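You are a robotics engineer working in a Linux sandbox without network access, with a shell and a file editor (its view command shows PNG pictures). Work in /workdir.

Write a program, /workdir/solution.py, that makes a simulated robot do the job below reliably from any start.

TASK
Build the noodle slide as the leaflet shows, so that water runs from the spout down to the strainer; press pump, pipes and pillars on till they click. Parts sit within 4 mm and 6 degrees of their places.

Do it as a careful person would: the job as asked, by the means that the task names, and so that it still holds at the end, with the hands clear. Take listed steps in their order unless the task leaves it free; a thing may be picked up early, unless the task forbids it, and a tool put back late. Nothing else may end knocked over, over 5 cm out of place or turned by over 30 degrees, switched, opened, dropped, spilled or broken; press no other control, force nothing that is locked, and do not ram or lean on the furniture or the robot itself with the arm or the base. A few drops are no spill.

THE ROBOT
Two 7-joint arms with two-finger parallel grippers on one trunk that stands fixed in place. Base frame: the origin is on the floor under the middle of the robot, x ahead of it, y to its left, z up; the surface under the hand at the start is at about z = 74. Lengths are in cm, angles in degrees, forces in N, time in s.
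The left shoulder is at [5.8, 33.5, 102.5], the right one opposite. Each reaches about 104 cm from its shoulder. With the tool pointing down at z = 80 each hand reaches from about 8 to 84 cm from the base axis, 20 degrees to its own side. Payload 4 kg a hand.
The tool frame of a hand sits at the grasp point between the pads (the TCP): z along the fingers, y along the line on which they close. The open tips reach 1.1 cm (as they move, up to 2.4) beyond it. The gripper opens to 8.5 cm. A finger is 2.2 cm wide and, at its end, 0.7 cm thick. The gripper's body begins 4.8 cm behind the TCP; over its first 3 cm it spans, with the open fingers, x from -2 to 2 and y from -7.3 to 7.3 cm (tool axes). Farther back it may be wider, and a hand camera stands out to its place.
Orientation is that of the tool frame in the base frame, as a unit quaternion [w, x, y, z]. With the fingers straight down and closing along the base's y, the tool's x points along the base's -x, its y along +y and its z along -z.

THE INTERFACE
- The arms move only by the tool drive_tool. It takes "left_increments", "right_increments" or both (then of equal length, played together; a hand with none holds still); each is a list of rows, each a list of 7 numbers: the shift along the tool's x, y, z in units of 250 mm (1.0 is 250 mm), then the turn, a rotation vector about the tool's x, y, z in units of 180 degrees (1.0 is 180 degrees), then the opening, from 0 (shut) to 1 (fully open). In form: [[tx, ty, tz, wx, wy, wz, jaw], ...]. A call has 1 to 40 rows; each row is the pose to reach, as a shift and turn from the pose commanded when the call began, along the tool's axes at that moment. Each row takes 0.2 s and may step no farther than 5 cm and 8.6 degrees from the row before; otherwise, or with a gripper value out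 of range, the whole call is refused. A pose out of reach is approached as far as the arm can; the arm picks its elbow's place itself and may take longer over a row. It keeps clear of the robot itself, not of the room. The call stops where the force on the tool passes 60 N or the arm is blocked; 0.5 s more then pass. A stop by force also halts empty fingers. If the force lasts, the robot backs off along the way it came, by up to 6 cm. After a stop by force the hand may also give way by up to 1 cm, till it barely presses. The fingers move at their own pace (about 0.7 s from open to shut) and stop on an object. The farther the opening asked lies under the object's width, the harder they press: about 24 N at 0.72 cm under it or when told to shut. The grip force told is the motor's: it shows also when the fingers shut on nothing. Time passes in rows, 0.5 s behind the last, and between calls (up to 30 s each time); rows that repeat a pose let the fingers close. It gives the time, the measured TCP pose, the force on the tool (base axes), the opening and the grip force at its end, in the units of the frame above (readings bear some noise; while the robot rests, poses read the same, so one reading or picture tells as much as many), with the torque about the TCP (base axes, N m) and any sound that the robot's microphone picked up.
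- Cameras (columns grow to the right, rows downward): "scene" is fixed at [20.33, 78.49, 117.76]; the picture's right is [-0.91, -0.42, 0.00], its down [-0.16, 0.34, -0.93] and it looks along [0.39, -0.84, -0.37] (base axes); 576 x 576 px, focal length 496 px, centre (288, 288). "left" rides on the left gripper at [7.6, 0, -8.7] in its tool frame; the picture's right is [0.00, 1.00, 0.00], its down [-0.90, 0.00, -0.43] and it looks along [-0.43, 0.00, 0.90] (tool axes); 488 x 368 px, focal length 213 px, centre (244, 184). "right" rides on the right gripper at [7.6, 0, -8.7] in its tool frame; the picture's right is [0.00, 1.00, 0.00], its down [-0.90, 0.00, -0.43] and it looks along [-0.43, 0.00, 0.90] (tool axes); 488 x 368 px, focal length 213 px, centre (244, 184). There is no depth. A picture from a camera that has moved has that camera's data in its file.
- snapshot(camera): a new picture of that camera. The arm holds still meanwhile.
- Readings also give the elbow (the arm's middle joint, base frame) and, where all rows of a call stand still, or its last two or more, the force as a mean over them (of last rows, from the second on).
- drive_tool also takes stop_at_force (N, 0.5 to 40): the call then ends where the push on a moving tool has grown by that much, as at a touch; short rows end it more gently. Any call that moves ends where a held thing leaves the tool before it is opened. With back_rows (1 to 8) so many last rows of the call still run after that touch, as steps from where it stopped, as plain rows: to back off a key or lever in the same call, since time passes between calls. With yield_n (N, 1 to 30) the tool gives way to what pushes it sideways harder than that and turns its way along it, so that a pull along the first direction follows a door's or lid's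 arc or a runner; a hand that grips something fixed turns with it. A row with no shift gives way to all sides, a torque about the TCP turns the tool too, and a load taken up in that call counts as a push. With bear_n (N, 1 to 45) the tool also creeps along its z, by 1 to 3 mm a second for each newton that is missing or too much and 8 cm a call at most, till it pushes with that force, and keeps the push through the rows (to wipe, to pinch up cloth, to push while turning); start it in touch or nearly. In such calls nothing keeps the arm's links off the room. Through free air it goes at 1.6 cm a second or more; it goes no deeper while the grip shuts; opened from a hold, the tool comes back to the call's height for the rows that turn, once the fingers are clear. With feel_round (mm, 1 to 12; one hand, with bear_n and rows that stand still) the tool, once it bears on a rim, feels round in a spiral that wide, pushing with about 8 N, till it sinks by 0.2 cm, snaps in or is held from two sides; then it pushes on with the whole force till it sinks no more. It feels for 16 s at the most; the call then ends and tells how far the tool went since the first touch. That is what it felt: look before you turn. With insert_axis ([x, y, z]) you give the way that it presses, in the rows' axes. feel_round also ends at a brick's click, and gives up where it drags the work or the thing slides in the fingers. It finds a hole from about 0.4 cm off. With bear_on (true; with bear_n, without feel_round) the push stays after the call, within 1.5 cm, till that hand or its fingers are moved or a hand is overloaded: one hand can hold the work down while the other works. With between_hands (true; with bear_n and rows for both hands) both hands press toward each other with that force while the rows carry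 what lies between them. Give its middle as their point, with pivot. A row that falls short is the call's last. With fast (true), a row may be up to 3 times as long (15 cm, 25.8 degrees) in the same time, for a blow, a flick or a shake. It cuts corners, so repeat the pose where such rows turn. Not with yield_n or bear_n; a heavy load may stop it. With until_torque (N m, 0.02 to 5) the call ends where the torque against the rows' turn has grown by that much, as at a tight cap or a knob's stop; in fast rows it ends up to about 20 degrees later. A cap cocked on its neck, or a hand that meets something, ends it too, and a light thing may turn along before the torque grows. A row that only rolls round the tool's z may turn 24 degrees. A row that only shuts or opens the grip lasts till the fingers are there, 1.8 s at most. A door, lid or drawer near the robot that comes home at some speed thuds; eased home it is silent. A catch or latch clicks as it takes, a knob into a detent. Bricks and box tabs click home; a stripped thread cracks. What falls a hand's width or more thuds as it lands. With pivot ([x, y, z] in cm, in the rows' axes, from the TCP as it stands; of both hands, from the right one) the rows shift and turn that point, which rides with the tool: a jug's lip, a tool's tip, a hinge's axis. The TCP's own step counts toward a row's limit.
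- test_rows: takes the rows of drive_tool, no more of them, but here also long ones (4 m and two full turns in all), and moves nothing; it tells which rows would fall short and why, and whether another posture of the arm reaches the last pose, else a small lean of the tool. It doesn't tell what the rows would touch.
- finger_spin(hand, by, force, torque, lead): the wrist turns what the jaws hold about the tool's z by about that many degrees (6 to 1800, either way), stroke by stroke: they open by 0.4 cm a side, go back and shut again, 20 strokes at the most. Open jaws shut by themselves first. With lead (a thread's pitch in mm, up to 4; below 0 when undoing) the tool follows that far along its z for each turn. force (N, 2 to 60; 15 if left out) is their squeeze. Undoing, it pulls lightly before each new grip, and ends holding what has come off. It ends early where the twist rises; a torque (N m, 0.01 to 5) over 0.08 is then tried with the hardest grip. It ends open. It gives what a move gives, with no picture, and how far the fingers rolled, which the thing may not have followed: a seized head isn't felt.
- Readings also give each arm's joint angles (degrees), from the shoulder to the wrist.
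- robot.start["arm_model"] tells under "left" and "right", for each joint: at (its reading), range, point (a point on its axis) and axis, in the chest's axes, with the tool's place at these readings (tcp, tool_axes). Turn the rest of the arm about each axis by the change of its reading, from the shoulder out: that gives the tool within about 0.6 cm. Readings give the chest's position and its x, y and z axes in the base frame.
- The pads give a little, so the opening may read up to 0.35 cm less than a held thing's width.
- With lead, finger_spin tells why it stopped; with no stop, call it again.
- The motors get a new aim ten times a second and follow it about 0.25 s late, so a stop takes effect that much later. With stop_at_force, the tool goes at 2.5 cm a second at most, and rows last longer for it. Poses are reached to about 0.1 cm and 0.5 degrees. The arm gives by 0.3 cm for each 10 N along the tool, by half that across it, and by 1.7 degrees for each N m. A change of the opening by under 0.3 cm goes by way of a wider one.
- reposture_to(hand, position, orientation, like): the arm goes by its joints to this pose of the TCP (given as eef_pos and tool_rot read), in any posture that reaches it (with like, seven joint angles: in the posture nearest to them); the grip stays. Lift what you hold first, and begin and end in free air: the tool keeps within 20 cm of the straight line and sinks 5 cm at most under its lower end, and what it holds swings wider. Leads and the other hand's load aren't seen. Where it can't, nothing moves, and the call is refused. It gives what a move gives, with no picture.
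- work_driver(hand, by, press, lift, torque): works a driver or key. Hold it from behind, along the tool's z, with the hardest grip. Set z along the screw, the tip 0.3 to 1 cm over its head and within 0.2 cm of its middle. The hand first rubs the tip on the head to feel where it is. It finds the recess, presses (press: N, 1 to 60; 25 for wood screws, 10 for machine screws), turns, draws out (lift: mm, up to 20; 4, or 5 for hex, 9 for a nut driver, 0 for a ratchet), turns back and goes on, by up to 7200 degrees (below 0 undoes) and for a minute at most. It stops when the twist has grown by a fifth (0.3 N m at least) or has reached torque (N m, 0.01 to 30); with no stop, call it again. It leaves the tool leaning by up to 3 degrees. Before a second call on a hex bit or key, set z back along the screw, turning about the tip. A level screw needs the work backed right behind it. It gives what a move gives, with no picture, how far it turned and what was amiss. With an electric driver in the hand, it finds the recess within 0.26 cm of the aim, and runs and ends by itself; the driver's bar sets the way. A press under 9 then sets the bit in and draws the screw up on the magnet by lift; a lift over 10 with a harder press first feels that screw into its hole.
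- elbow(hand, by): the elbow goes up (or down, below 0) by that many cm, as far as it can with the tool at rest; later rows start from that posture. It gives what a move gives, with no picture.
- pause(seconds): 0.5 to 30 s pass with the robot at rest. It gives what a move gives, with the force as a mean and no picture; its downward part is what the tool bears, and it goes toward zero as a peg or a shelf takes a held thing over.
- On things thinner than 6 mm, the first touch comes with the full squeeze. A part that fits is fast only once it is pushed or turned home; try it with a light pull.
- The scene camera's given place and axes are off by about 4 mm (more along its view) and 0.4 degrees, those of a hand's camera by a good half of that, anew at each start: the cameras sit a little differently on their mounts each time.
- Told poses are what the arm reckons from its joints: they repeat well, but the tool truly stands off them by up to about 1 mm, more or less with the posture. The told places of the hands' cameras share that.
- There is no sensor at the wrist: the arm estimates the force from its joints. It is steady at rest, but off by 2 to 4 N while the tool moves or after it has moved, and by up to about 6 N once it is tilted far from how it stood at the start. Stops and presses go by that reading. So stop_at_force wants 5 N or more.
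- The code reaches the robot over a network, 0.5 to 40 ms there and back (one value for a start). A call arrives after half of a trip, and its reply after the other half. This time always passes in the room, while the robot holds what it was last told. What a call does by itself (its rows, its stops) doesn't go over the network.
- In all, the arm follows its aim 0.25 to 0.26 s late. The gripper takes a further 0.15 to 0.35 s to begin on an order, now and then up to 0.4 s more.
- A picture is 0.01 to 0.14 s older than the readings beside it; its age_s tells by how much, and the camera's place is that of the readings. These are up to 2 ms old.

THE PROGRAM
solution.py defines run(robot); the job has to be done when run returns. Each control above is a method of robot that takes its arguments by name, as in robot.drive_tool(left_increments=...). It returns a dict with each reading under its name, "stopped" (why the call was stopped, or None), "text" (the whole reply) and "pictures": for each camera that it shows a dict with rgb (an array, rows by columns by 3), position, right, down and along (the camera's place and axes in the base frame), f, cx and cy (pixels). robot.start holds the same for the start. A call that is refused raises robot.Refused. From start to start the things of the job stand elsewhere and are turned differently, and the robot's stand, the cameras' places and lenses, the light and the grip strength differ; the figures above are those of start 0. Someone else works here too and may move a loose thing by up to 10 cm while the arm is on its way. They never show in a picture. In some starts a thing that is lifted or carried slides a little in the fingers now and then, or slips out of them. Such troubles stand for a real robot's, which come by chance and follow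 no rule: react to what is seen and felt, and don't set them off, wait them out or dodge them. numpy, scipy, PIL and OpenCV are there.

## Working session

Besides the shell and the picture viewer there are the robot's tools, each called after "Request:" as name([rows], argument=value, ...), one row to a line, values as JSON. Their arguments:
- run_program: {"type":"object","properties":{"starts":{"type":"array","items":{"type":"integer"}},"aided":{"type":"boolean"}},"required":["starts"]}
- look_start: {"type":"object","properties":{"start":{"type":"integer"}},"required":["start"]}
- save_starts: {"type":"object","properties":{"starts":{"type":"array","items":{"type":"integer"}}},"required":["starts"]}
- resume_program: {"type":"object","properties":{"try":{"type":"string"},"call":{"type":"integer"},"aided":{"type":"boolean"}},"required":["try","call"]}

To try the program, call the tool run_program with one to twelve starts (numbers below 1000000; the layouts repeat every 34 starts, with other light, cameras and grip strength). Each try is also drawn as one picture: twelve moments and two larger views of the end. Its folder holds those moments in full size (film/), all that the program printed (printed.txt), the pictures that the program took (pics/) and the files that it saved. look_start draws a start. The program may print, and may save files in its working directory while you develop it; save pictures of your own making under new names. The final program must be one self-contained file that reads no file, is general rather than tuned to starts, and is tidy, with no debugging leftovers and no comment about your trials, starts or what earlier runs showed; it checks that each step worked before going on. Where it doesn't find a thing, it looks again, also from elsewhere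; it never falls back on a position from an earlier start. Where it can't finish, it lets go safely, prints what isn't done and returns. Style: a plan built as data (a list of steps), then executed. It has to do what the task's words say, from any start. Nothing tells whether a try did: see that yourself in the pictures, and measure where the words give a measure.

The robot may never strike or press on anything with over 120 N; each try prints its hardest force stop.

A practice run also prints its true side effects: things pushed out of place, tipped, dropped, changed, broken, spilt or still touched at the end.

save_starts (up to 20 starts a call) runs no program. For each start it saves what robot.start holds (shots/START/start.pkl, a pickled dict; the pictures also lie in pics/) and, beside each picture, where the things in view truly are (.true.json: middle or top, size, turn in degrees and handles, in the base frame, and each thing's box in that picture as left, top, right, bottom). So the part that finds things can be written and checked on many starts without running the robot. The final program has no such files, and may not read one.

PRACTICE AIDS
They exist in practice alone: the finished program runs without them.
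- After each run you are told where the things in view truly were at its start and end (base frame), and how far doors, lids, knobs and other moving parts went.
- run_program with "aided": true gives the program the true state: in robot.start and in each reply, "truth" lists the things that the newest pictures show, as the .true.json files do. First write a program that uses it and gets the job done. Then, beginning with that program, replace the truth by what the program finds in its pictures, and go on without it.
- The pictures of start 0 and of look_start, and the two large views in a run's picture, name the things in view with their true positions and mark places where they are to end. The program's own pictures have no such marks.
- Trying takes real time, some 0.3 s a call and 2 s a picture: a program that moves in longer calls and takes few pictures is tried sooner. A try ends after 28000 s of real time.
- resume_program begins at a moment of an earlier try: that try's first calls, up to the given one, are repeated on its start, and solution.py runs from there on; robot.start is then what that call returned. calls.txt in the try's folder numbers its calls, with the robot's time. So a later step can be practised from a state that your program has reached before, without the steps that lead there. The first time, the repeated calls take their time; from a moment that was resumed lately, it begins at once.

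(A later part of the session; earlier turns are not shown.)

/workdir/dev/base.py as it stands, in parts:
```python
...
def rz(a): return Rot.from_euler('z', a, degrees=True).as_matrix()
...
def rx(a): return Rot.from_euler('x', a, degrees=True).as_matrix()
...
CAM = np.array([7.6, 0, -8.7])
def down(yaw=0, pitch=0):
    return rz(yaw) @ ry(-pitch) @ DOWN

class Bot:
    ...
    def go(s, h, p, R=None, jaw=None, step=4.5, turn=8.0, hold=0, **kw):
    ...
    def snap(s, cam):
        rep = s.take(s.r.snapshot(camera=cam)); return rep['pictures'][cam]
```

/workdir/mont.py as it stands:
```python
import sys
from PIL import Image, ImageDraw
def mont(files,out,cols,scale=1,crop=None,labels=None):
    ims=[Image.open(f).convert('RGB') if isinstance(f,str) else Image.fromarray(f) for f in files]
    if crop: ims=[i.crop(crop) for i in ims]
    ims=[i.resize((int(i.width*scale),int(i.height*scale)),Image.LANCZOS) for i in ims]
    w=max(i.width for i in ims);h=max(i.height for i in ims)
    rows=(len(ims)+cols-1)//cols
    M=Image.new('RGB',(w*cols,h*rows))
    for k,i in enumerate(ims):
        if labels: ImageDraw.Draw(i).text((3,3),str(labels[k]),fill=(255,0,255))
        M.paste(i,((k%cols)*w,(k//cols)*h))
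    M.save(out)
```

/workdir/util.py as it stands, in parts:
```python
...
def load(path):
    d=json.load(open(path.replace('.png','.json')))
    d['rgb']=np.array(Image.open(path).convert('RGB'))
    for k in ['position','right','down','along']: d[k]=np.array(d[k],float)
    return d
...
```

View /workdir/v/a.png

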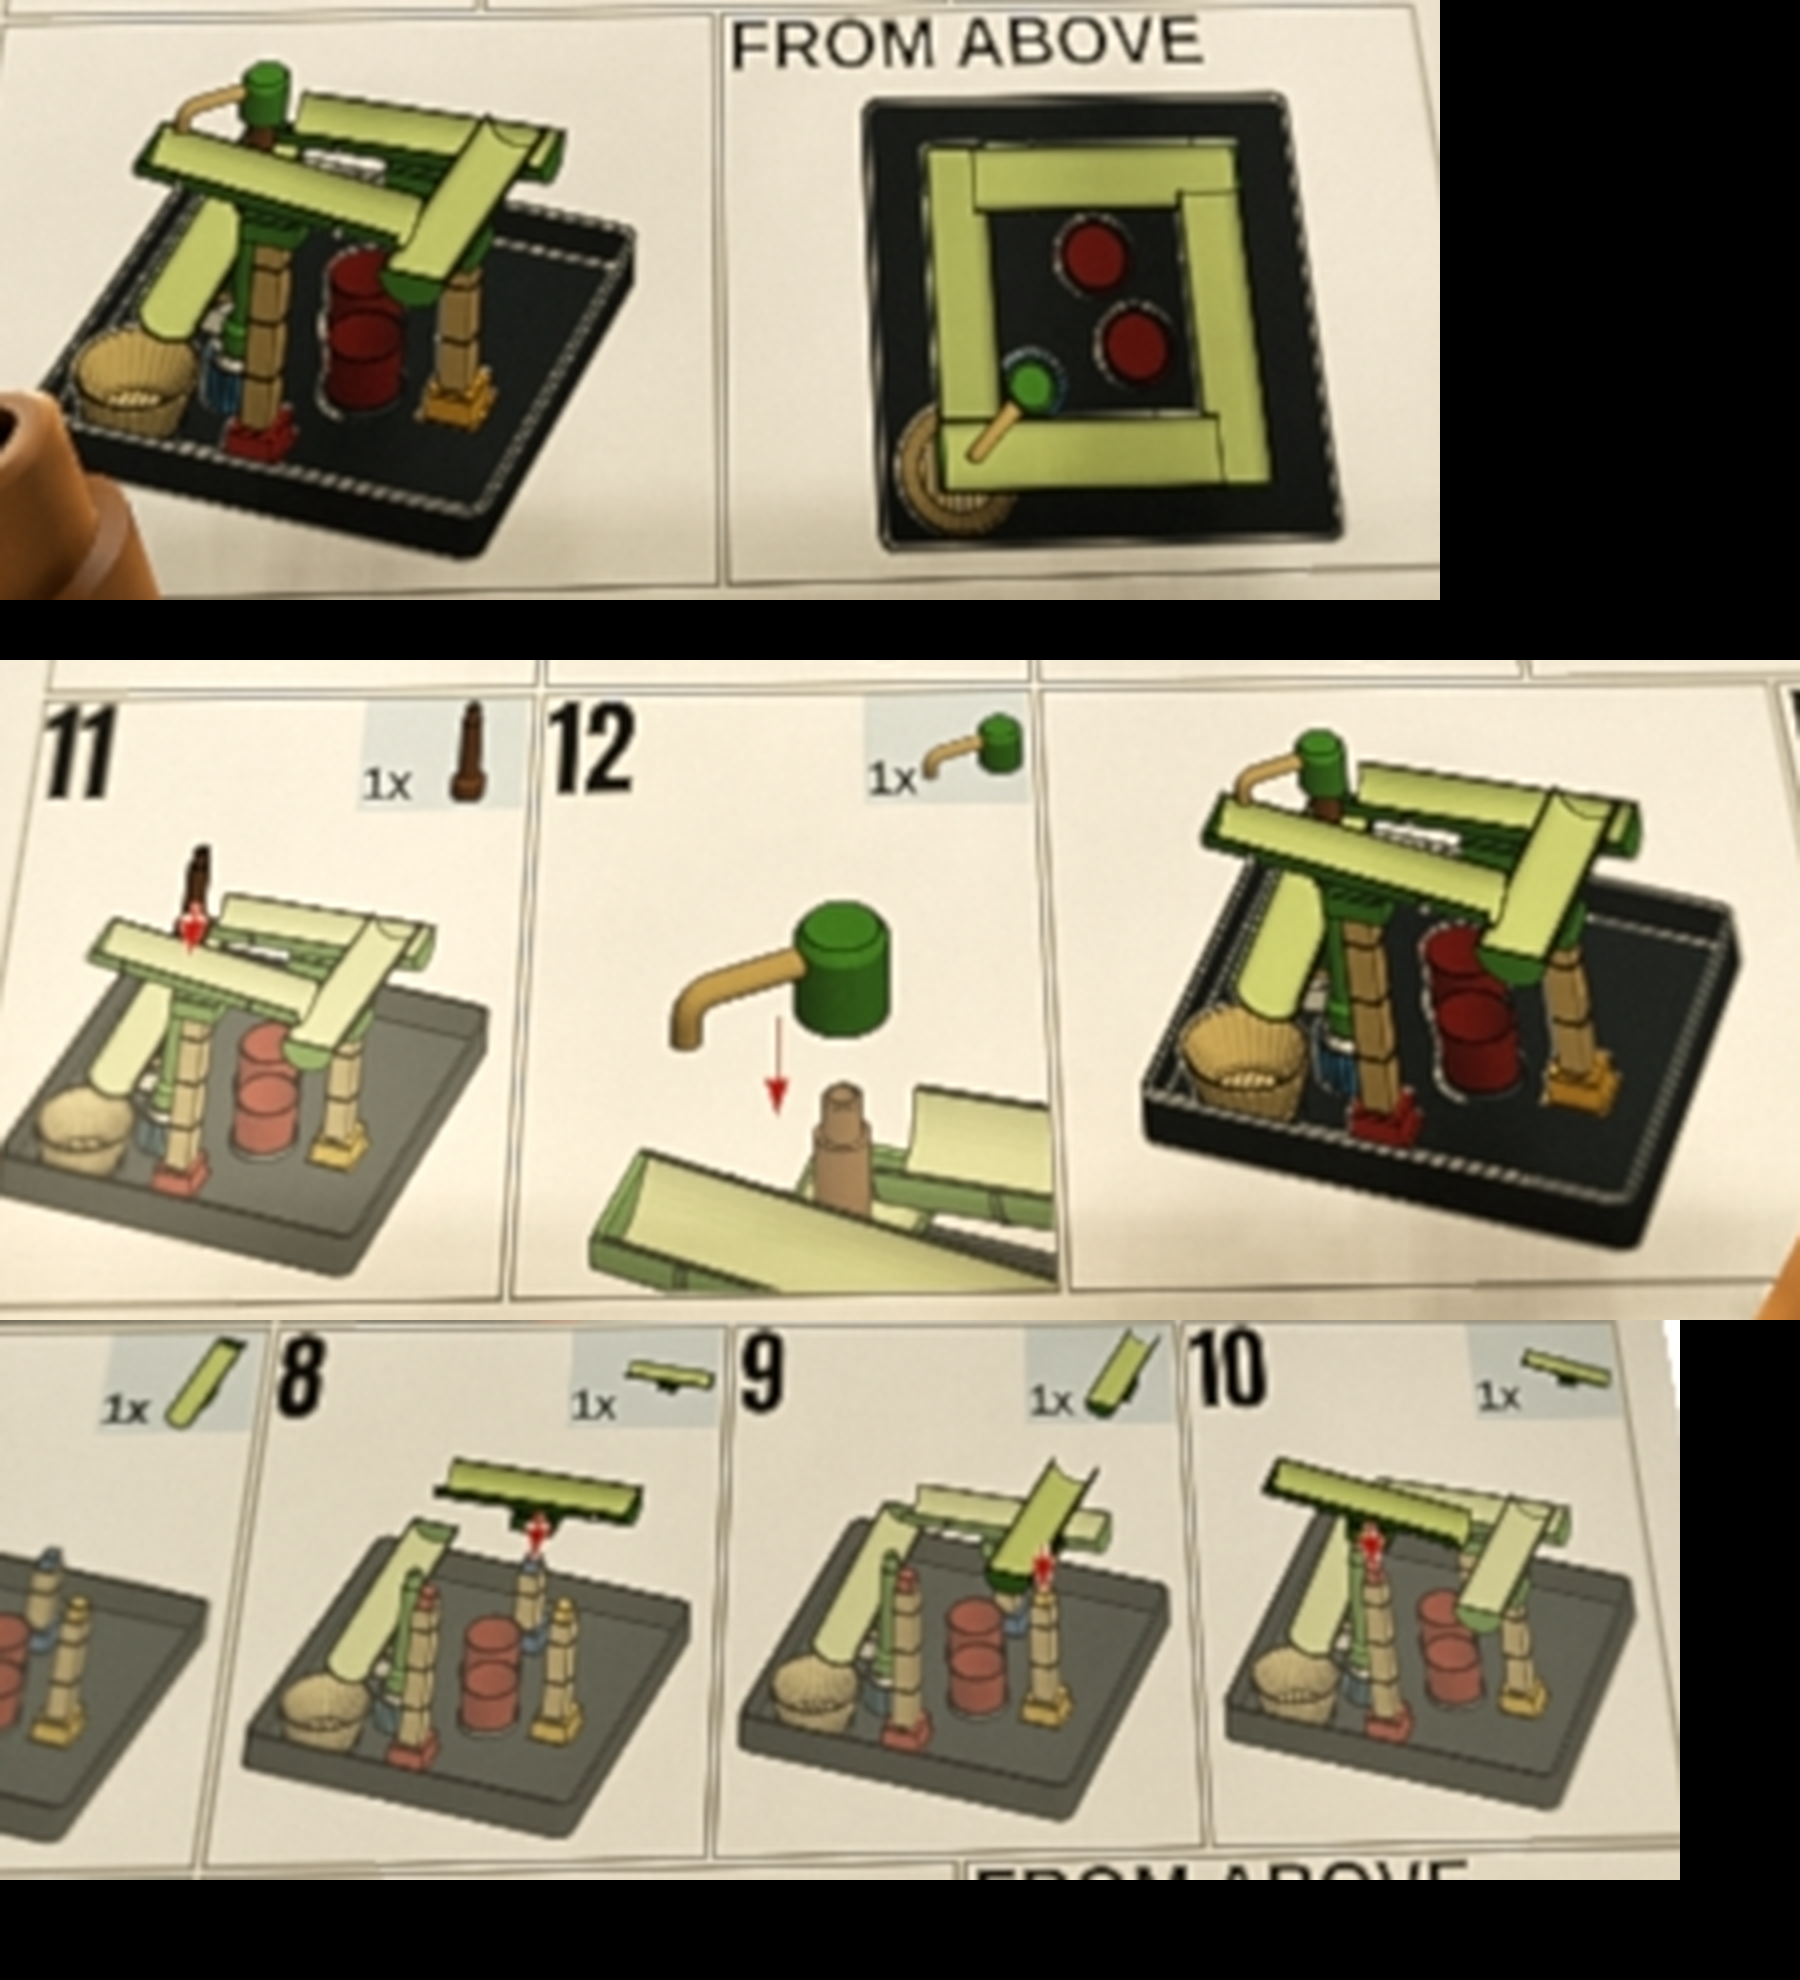

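View /workdir/runs/003_start0/film.png

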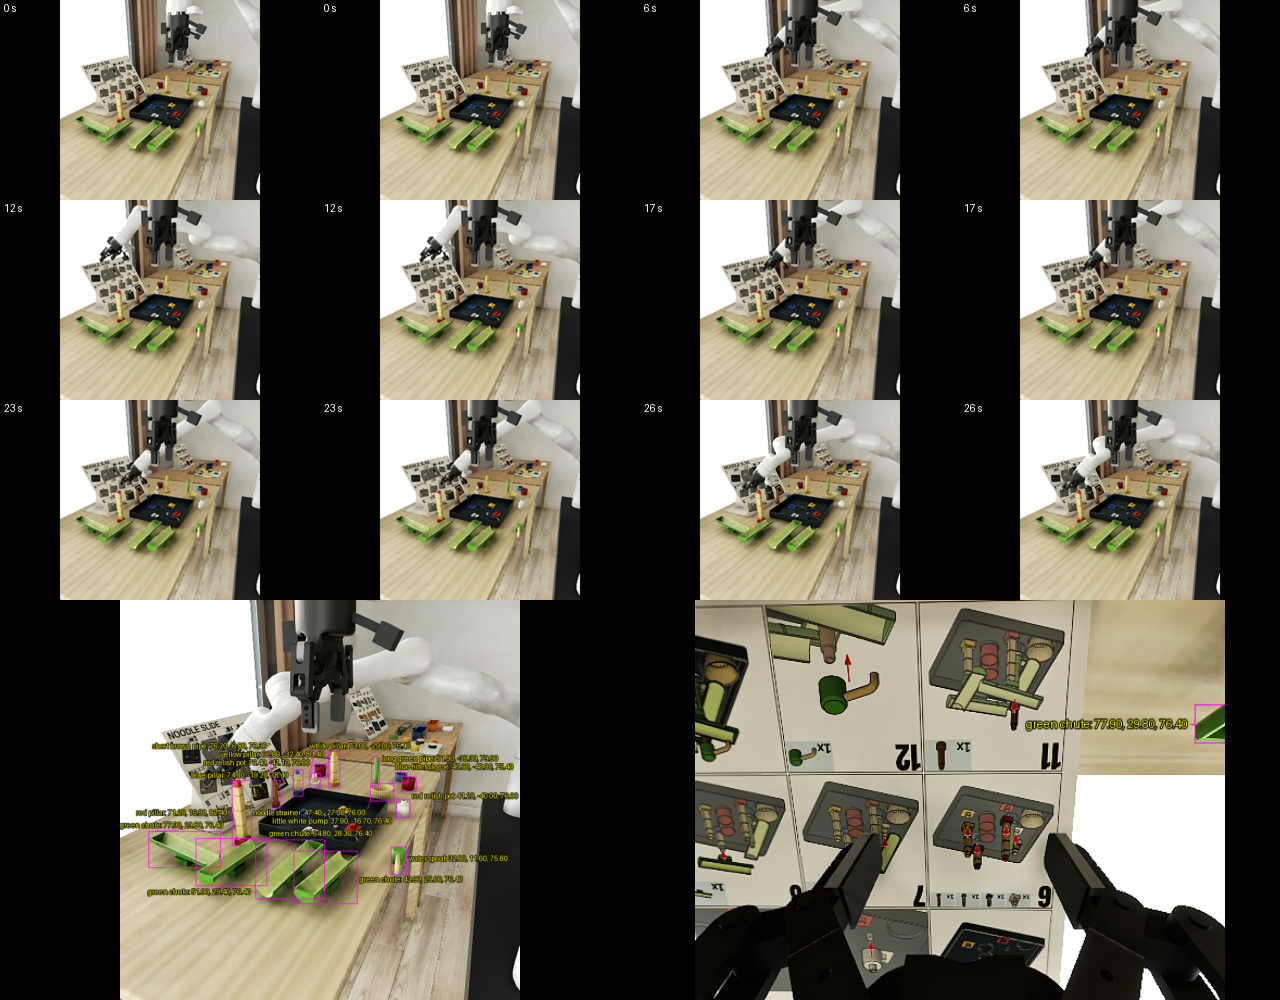

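```bash
cd /workdir; ls -la runs/003_start0/film; python3 -c "
from PIL import Image
import glob
for f in sorted(glob.glob('runs/003_start0/film/*.png')): print(f, Image.open(f).size)"
```

```text
total 2408
drwxr-xr-x 2 agent agent   4096 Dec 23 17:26 .
drwxr-xr-x 4 agent agent   4096 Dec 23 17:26 ..
-rw-r--r-- 1 agent agent 208446 Jan  1  1970 00_0s.png
-rw-r--r-- 1 agent agent 208446 Jan  1  1970 01_0s.png
-rw-r--r-- 1 agent agent 198890 Jan  1  1970 02_6s.png
-rw-r--r-- 1 agent agent 198890 Jan  1  1970 03_6s.png
-rw-r--r-- 1 agent agent 201596 Jan  1  1970 04_12s.png
-rw-r--r-- 1 agent agent 201596 Jan  1  1970 05_12s.png
-rw-r--r-- 1 agent agent 198658 Jan  1  1970 06_17s.png
-rw-r--r-- 1 agent agent 198658 Jan  1  1970 07_17s.png
-rw-r--r-- 1 agent agent 198642 Jan  1  1970 08_23s.png
-rw-r--r-- 1 agent agent 198642 Jan  1  1970 09_23s.png
-rw-r--r-- 1 agent agent 209752 Jan  1  1970 10_26s.png
-rw-r--r-- 1 agent agent 209752 Jan  1  1970 11_26s.png
runs/003_start0/film/00_0s.png (640, 400)
runs/003_start0/film/01_0s.png (640, 400)
runs/003_start0/film/02_6s.png (640, 400)
runs/003_start0/film/03_6s.png (640, 400)
runs/003_start0/film/04_12s.png (640, 400)
runs/003_start0/film/05_12s.png (640, 400)
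runs/003_start0/film/06_17s.png (640, 400)
runs/003_start0/film/07_17s.png (640, 400)
runs/003_start0/film/08_23s.png (640, 400)
runs/003_start0/film/09_23s.png (640, 400)
runs/003_start0/film/10_26s.png (640, 400)
runs/003_start0/film/11_26s.png (640, 400)
```

```bash
cd /workdir; cat > dev/e2.py <<'E'
LOG=[]
def shot(b,cam,tag):
    c=b.snap(cam)
    LOG.append(dict(tag=tag,cam=cam,pic=c,read={k:v for k,v in b.last.items() if k not in('pictures','text')}))
def camlook(along, rightv):
    along=np.array(along,float);along/=np.linalg.norm(along); r=np.array(rightv,float); d=np.cross(along,r)
    C=np.stack([r,d,along],1)
    Ct=np.array([[0,1,0],[-0.903,0,-0.43],[-0.43,0,0.903]]).T
    return Rot.from_matrix(C@Ct.T).as_matrix()
def run(robot):
    b = Bot(robot)
    T={t['name']:t for t in robot.start['truth'][::-1]}
    b.go('left', [45, 35, 110], down())
    c0=np.array([56,-2.6,74.5])
    for yaw in (0,-60,60,120):
        R=down(yaw,-20)
        al=R@np.array([-0.43,0,0.903])
        cam=c0+rz(yaw)@np.array([2,0,0])-al*24
        b.go('right',cam-R@CAM,R); b.go('right',cam-R@CAM,R); shot(b,'right','tray')
    b.go('right',[53,-2,95],down(0))
    for p in ([52,3,80],[48,-1,79],[55,-4,79]):
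        b.go('right',p,down(0)); shot(b,'right','trayclose')
    b.go('right',[50,-10,102],down(0))
    RL=camlook([0,-1,0],[-1,0,0])
    S=np.array([50,-10,102.])
    def lookfrom(pt,d):
        b.go('left',np.array(pt)+[0,d,0]-RL@CAM,RL)
    b.go('left',[50,25,108],RL)
    lookfrom(S+[0,0,9],26)
    for yaw,jaw in ((0,1),(90,1),(90,0.4),(90,0)):
        b.go('right',S,down(yaw),jaw=jaw,hold=5); shot(b,'left','grip'); shot(b,'right','self')
    b.go('right',S,down(0),jaw=1)
    for name,zg,yaw in (('little white pump',76.8,0),('white pillar',76.6,11),('long green pipe',83,0),('blue filter sleeve',76.3,0),('noodle strainer',77,0),('red relish pot',77,0),('blue pillar',80,27)):
        t=T[name]; p=np.array([*t['centre'][:2],zg])
        lookfrom(S+[0,0,-2],24)
        b.go('right',[p[0],p[1],100],down(yaw),jaw=1 if t['size'][0]>4 else 0.6)
        b.go('right',p+[0,0,5],down(yaw));shot(b,'right',name+' pre')
        b.go('right',p,down(yaw));shot(b,'right',name+' at')
        rep=b.go('right',p,down(yaw),jaw=0,hold=6); print(name,rep['right_grip_width'],rep['right_grip_force'])
        b.go('right',[p[0],p[1],100],down(yaw))
        b.go('right',S,down(0)); shot(b,'right',name+' held')
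        b.go('right',S,down(90)); 
        lookfrom(S+[0,0,(74+t['centre'][2])/2-zg],15); shot(b,'left',name+' side')
        lookfrom(S,24)
        Rt=rx(65)@down(90); 
        b.go('right',S,Rt); foot=S+Rt[:,2]*(zg-74)
        lookfrom(foot,14); shot(b,'left',name+' under')
        lookfrom(S,26)
        b.go('right',S,down(0))
        b.go('right',[p[0],p[1],100],down(yaw))
        b.go('right',p+[0,0,1],down(yaw));b.go('right',p+[0,0,.05],down(yaw))
        b.go('right',p+[0,0,.05],down(yaw),jaw=1 if t['size'][0]>4 else 0.6,hold=5)
        b.go('right',[p[0],p[1],100],down(yaw))
    pickle.dump(LOG,open('log.pkl','wb'))
E
cat dev/base.py dev/e2.py > solution.py
```

```text
(no output)
```

Request:
run_program(starts=[0], aided=true)

```text
start 0: the program ran to its end; ended at 263 s after 204 calls; force stops 1, the hardest at 75 N; side effects: none; picture: runs/004_start0/film.png
truly, at the start (base frame, cm): green chute middle [43.9, 25.0, 76.4], turned -95.0 degrees; green chute middle [51.9, 25.4, 76.4], turned 83.0 degrees; green chute middle [64.8, 28.3, 76.4], turned -90.0 degrees; green chute middle [77.9, 29.8, 76.4], turned 175.0 degrees; blue filter sleeve middle [45.6, -48.0, 75.4], turned 57.0 degrees; water spout middle [32.8, 11.6, 75.6], turned 100.0 degrees; noodle strainer middle [47.4, -27.0, 76.0], turned 156.0 degrees; red relish pot middle [76.4, -41.1, 76.0], turned 156.0 degrees; red relish pot middle [41.2, -40.0, 76.0], turned -26.0 degrees; red pillar middle [71.2, 16.9, 82.4], turned -177.0 degrees; yellow pillar middle [66.8, -32.4, 80.4], turned 148.0 degrees; blue pillar middle [74.8, -19.2, 78.4], turned 27.0 degrees; white pillar middle [73.0, -29.0, 76.4], turned 11.0 degrees; little white pump middle [37.9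, -16.7, 76.4], turned 70.0 degrees; long green pipe middle [51.9, -35.3, 79.9], turned -97.0 degrees; short brown pipe middle [76.2, -6.8, 78.3], turned -81.0 degrees
truly, at the end (base frame, cm): green chute middle [54.4, 20.9, 76.4], turned 85.0 degrees; green chute middle [77.9, 29.8, 76.4], turned 175.0 degrees; blue filter sleeve middle [45.5, -48.0, 75.4], turned 57.0 degrees; noodle strainer middle [47.5, -27.0, 76.0], turned 155.0 degrees; red relish pot middle [76.4, -41.1, 76.0], turned 156.0 degrees; red relish pot middle [41.2, -40.0, 76.0], turned -26.0 degrees; red pillar middle [71.2, 16.9, 82.4], turned -177.0 degrees; yellow pillar middle [66.8, -32.4, 80.4], turned 148.0 degrees; blue pillar middle [75.4, -18.3, 78.4], turned 27.0 degrees; white pillar middle [73.0, -28.9, 76.4], turned 11.0 degrees; little white pump middle [37.9, -16.7, 76.4], turned 71.0 degrees; long green pipe middle [51.9, -35.3, 79.9], turned -98.0 degrees; short brown pipe middle [76.2, -6.8, 78.3], turned -81.0 degrees; noodle slide leaflet middle [89.2, -4.8, 87.3], turned -89.0 degrees; noodle slide basin middle [56.5, -3.1, 75.8], turned -90.0 degrees
little white pump 3.6 24.3
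white pillar 3.19 23.4
long green pipe 1.8 23.6
stopped: stopped in row 3 (left hand): the arm was blocked (forearm on something outside); the commanded pose is now the measured one
blue filter sleeve 4.32 24.0
noodle strainer 7.73 24.2
red relish pot 4.92 24.3
blue pillar 3.91 2.2
stopped: stopped in row 2 (right hand): the held thing left the tool; the commanded pose is now the measured one
stopped: stopped in row 2 (right hand): the force on the tool passed its limit at 75 N (the readings are from after the stop); the commanded pose is now the measured one
```

```bash
cd /workdir; ls runs/004_start0; python3 -c "
from mont import *
import pickle,numpy as np
L=pickle.load(open('runs/004_start0/log.pkl','rb'))
for i,l in enumerate(L): print(i,l['tag'],l['cam'],l['read']['t'],l['read']['right_eef_pos'],l['read']['right_grip_width'],l['read']['left_elbow'])
mont([l['pic']['rgb'] for l in L[:16]],'v/a.png',4,labels=[str(i)+l['tag'] for i,l in enumerate(L[:16])])
print(L[0]['read']['truth'])
"
```

```text
calls.txt
film
film.png
log.pkl
pics
printed.txt
solution.py
0 tray right 4.8 [59.91, -2.54, 87.65] 8.52 [15.09, 44.7, 141.89]
1 tray right 7.6 [57.97, -5.9, 87.63] 8.52 [15.09, 44.7, 141.89]
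2 tray right 12.4 [57.7, -0.62, 87.59] 8.52 [15.09, 44.7, 141.89]
3 tray right 13.8 [57.14, -0.66, 87.47] 8.52 [15.09, 44.7, 141.89]
4 trayclose right 17.1 [52.03, 3.07, 79.94] 8.52 [15.09, 44.7, 141.89]
5 trayclose right 18.2 [48.0, -1.01, 79.0] 8.52 [15.09, 44.7, 141.89]
6 trayclose right 19.1 [55.0, -3.96, 78.96] 8.52 [15.09, 44.7, 141.89]
7 grip left 28.9 [49.95, -10.05, 102.04] 8.52 [38.71, 58.91, 108.22]
8 self right 28.9 [49.95, -10.05, 102.04] 8.52 [38.71, 58.91, 108.22]
9 grip left 31.7 [49.93, -9.95, 101.92] 8.52 [38.71, 58.91, 108.22]
10 self right 31.7 [49.93, -9.95, 101.92] 8.52 [38.71, 58.91, 108.22]
11 grip left 33.1 [49.82, -9.99, 101.88] 3.41 [38.71, 58.91, 108.22]
12 self right 33.1 [49.82, -9.99, 101.88] 3.41 [38.71, 58.91, 108.22]
13 grip left 34.3 [49.69, -9.94, 101.92] 0.0 [38.71, 58.91, 108.22]
14 self right 34.3 [49.69, -9.94, 101.92] 0.0 [38.71, 58.91, 108.22]
15 little white pump pre right 41.2 [37.74, -16.7, 81.8] 5.11 [41.0, 56.2, 99.61]
16 little white pump at right 42.3 [37.96, -16.73, 76.81] 5.11 [41.0, 56.2, 99.61]
17 little white pump held right 47.5 [50.0, -9.98, 101.93] 3.6 [41.0, 56.2, 99.61]
18 little white pump side left 51.4 [49.94, -10.05, 102.03] 3.6 [44.31, 49.71, 97.39]
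19 little white pump under left 56.5 [49.81, -10.11, 101.96] 3.6 [43.69, 51.2, 98.3]
20 white pillar pre right 74.1 [73.04, -29.03, 81.68] 5.11 [40.8, 56.5, 99.49]
21 white pillar at right 75.1 [72.99, -29.1, 76.54] 5.11 [40.8, 56.5, 99.49]
22 white pillar held right 81.0 [50.02, -9.97, 101.83] 3.19 [40.8, 56.49, 99.51]
23 white pillar side left 84.9 [49.93, -9.98, 101.93] 3.19 [44.4, 49.6, 97.51]
24 white pillar under left 89.4 [49.78, -10.09, 101.91] 3.19 [43.8, 50.89, 98.01]
25 long green pipe pre right 106.7 [51.97, -35.28, 88.02] 5.11 [40.89, 56.31, 99.6]
26 long green pipe at right 107.7 [51.86, -35.32, 82.99] 5.11 [40.89, 56.31, 99.6]
27 long green pipe held right 112.8 [50.08, -10.04, 102.02] 1.8 [40.89, 56.31, 99.6]
28 long green pipe side left 117.0 [49.89, -10.02, 101.97] 1.8 [44.11, 49.5, 95.5]
29 long green pipe under left 120.4 [49.82, -10.0, 101.99] 1.8 [41.39, 54.98, 96.98]
30 blue filter sleeve pre right 134.7 [45.58, -48.02, 81.33] 8.52 [40.79, 56.52, 99.1]
31 blue filter sleeve at right 135.7 [45.55, -48.02, 76.24] 8.52 [40.79, 56.52, 99.1]
32 blue filter sleeve held right 141.8 [50.05, -9.9, 102.07] 4.32 [40.79, 56.52, 99.1]
33 blue filter sleeve side left 146.3 [49.86, -10.04, 101.95] 4.32 [44.12, 49.88, 96.99]
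34 blue filter sleeve under left 151.4 [49.75, -10.16, 101.9] 4.32 [43.81, 50.9, 97.6]
35 noodle strainer pre right 171.7 [47.35, -26.97, 81.97] 8.52 [40.71, 56.49, 99.2]
36 noodle strainer at right 172.6 [47.38, -27.01, 77.0] 8.52 [40.71, 56.49, 99.2]
37 noodle strainer held right 178.4 [50.14, -9.98, 102.01] 7.73 [40.71, 56.49, 99.2]
38 noodle strainer side left 182.3 [49.86, -10.0, 102.0] 7.73 [44.19, 49.69, 96.5]
39 noodle strainer under left 186.7 [49.75, -10.11, 101.93] 7.73 [43.5, 51.49, 97.68]
40 red relish pot pre right 203.8 [76.45, -41.05, 81.95] 8.52 [40.7, 56.61, 99.01]
41 red relish pot at right 204.8 [76.43, -41.06, 77.07] 8.52 [40.7, 56.61, 99.01]
42 red relish pot held right 211.4 [50.05, -10.05, 101.75] 4.92 [40.7, 56.61, 99.01]
43 red relish pot side left 216.2 [49.8, -9.96, 102.01] 4.92 [44.11, 49.8, 96.5]
44 red relish pot under left 221.2 [49.78, -10.04, 101.95] 4.92 [43.4, 51.6, 97.31]
45 blue pillar pre right 237.8 [74.96, -24.51, 86.9] 5.09 [40.59, 56.58, 98.78]
46 blue pillar at right 238.9 [74.73, -20.93, 82.44] 5.71 [40.71, 56.6, 98.8]
47 blue pillar held right 243.5 [49.93, -10.12, 101.93] 0.0 [40.71, 56.6, 98.8]
48 blue pillar side left 248.2 [49.88, -9.96, 101.99] 0.0 [43.91, 49.72, 94.9]
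49 blue pillar under left 251.8 [49.73, -10.11, 101.96] 0.0 [42.5, 53.3, 97.1]
[{'name': 'green chute', 'centre': [43.9, 25.0, 76.4], 'size': [18.3, 4.5, 4.8], 'yaw': -95.0, 'tilt': 0, 'foot_top_z': [74.0, 78.8]}, {'name': 'green chute', 'centre': [51.9, 25.4, 76.4], 'size': [18.3, 4.5, 4.8], 'yaw': 83.0, 'tilt': 0, 'foot_top_z': [74.0, 78.8]}, {'name': 'green chute', 'centre': [64.8, 28.3, 76.4], 'size': [18.3, 4.5, 4.8], 'yaw': -90.0, 'tilt': 0, 'foot_top_z': [74.0, 78.8]}, {'name': 'green chute', 'centre': [77.9, 29.8, 76.4], 'size': [18.3, 4.5, 4.8], 'yaw': 175.0, 'tilt': 0, 'foot_top_z': [74.0, 78.8]}, {'name': 'blue filter sleeve', 'centre': [45.6, -48.0, 75.4], 'size': [4.4, 4.4, 2.8], 'yaw': 57.0, 'tilt': 0, 'foot_top_z': [74.0, 76.8]}, {'name': 'water spout', 'centre': [32.8, 11.6, 75.6], 'size': [7.9, 3.2, 3.2], 'yaw': 100.0, 'tilt': 0, 'foot_top_z': [74.0, 77.2]}, {'name': 'noodle strainer', 'centre': [47.4, -27.0, 76.0], 'size': [7.8, 7.8, 4.0], 'yaw': 156.0, 'tilt': 0, 'foot_top_z': [74.0, 78.0]}, {'name': 'red relish pot', 'centre': [76.4, -41.1, 76.0], 'size': [5.0, 5.0, 4.0], 'yaw': 156.0, 'tilt': 0, 'foot_top_z': [74.0, 78.0]}, {'name': 'red relish pot', 'centre': [41.2, -40.0, 76.0], 'size': [5.0, 5.0, 4.0], 'yaw': -26.0, 'tilt': 0, 'foot_top_z': [74.0, 78.0]}, {'name': 'red pillar', 'centre': [71.2, 16.9, 82.4], 'size': [3.2, 3.2, 16.8], 'yaw': -177.0, 'tilt': 0, 'foot_top_z': [74.0, 90.8]}, {'name': 'yellow pillar', 'centre': [66.8, -32.4, 80.4], 'size': [3.2, 3.2, 12.8], 'yaw': 148.0, 'tilt': 0, 'foot_top_z': [74.0, 86.8]}, {'name': 'blue pillar', 'centre': [74.8, -19.2, 78.4], 'size': [3.2, 3.2, 8.8], 'yaw': 27.0, 'tilt': 0, 'foot_top_z': [74.0, 82.8]}, {'name': 'white pillar', 'centre': [73.0, -29.0, 76.4], 'size': [3.2, 3.2, 4.8], 'yaw': 11.0, 'tilt':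 0, 'foot_top_z': [74.0, 78.8]}, {'name': 'little white pump', 'centre': [37.9, -16.7, 76.4], 'size': [3.6, 3.6, 4.8], 'yaw': 70.0, 'tilt': 0, 'foot_top_z': [74.0, 78.8]}, {'name': 'long green pipe', 'centre': [51.9, -35.3, 79.9], 'size': [2.7, 2.7, 11.8], 'yaw': -97.0, 'tilt': 0, 'foot_top_z': [74.0, 85.8]}, {'name': 'short brown pipe', 'centre': [76.2, -6.8, 78.3], 'size': [2.7, 2.7, 8.6], 'yaw': -81.0, 'tilt': 0, 'foot_top_z': [74.0, 82.6]}]
```

View /workdir/v/a.png

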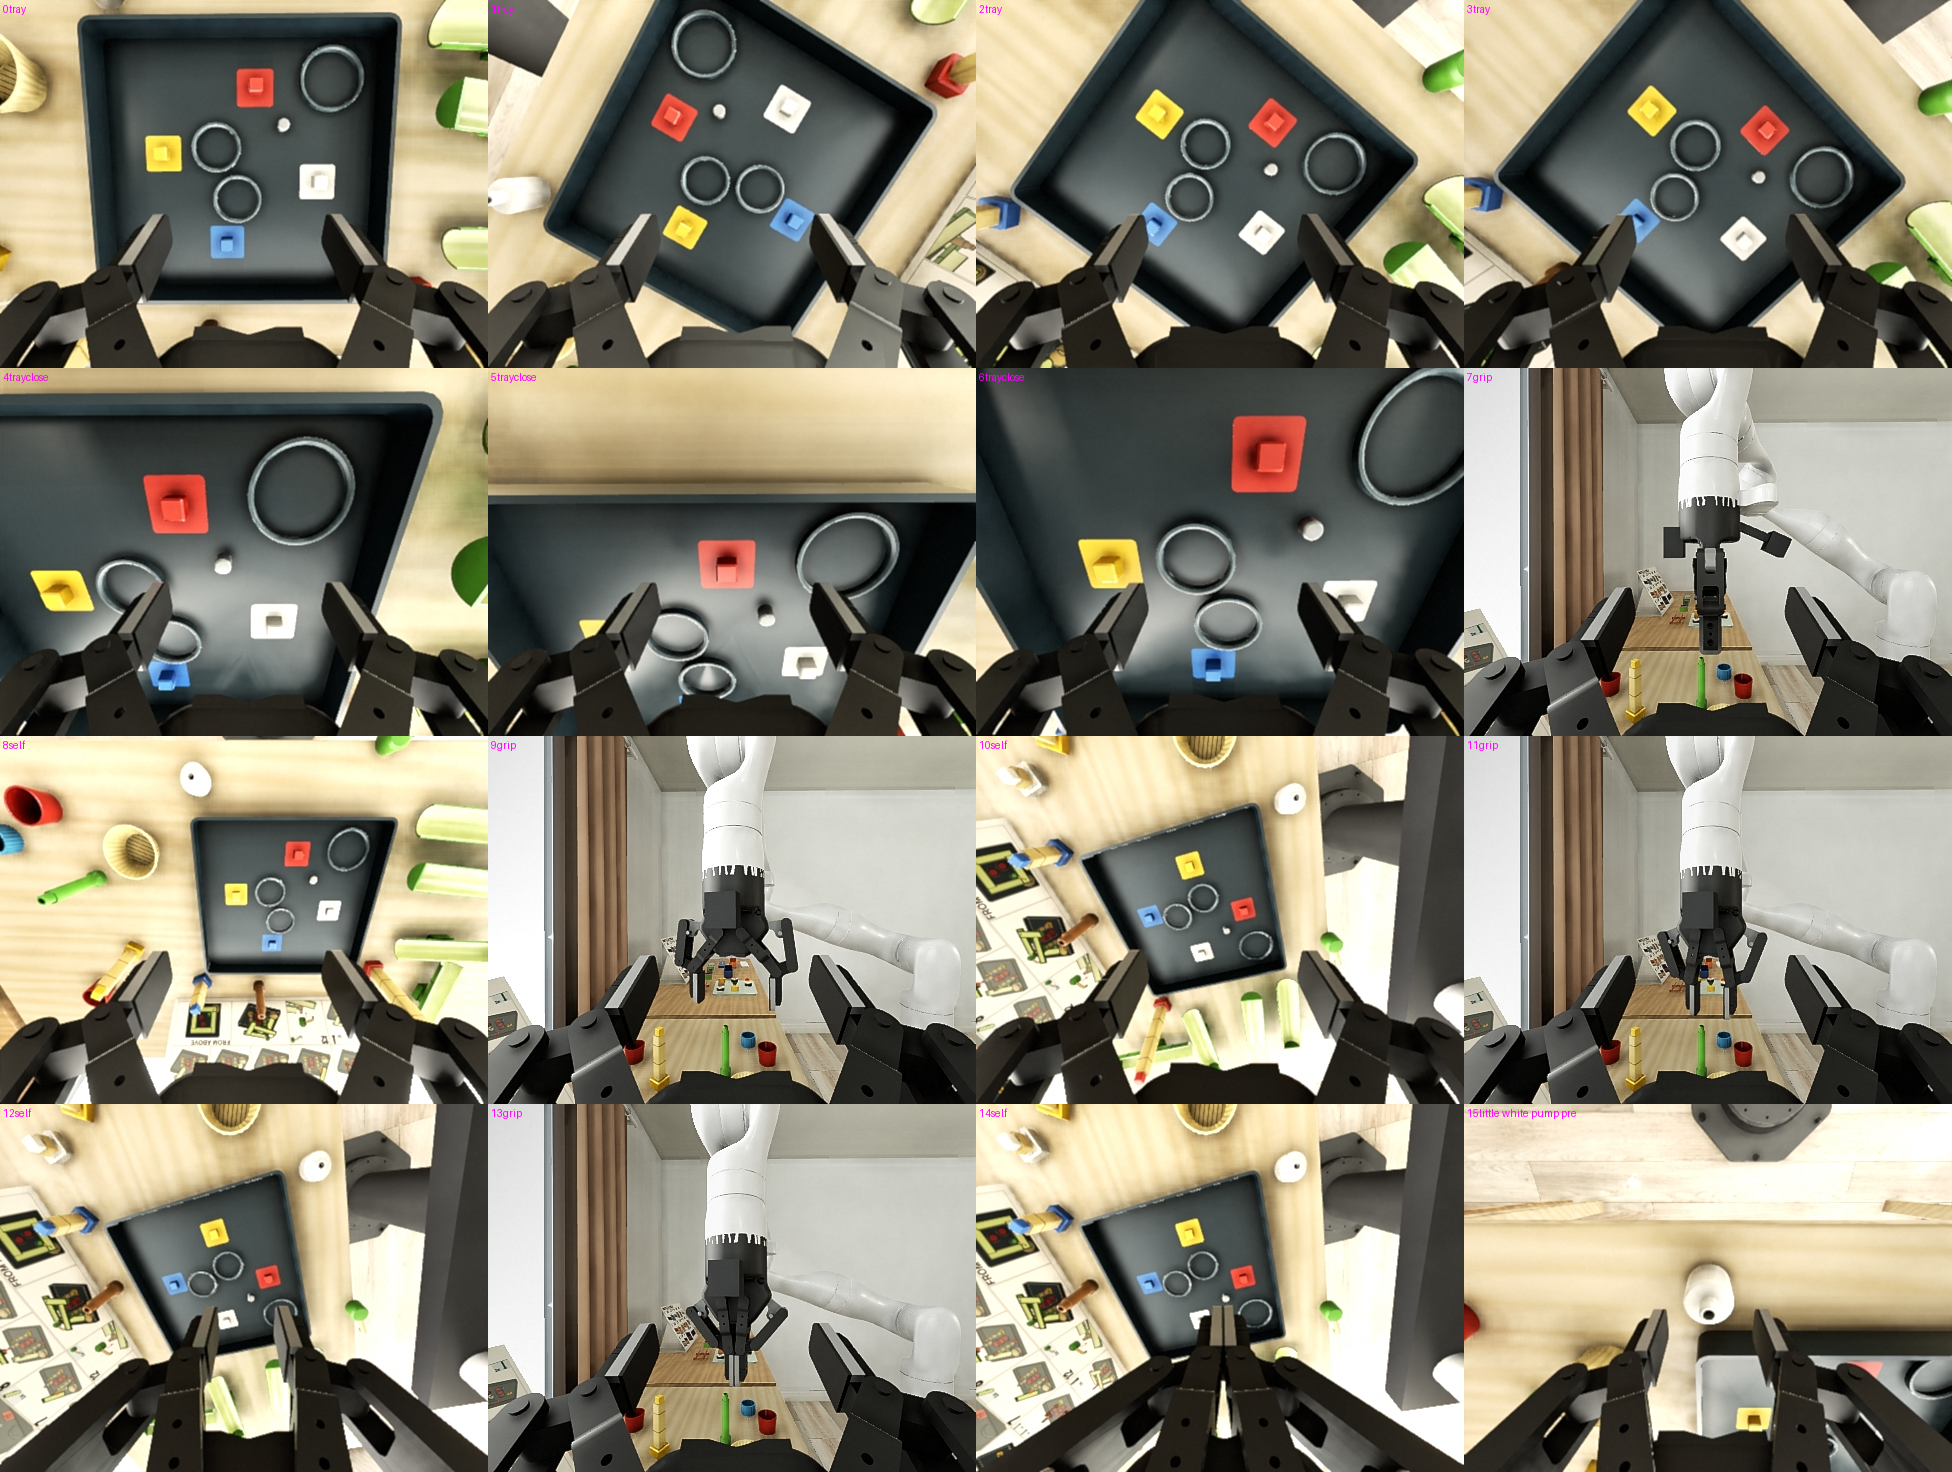

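```bash
cd /workdir; python3 -c "
from mont import *
import pickle,numpy as np
L=pickle.load(open('runs/004_start0/log.pkl','rb'))
ims=[];lab=[]
for k in range(15,45,5):
    for j in (1,2,3,4):
        ims.append(L[k+j]['pic']['rgb'][90:330,134:354].copy());lab.append(str(k+j)+L[k+j]['tag'])
mont(ims[:12],'v/a.png',4,2.2,labels=lab[:12])
mont(ims[12:],'v/b.png',4,2.2,labels=lab[12:])
"
```

```text
(no output)
```

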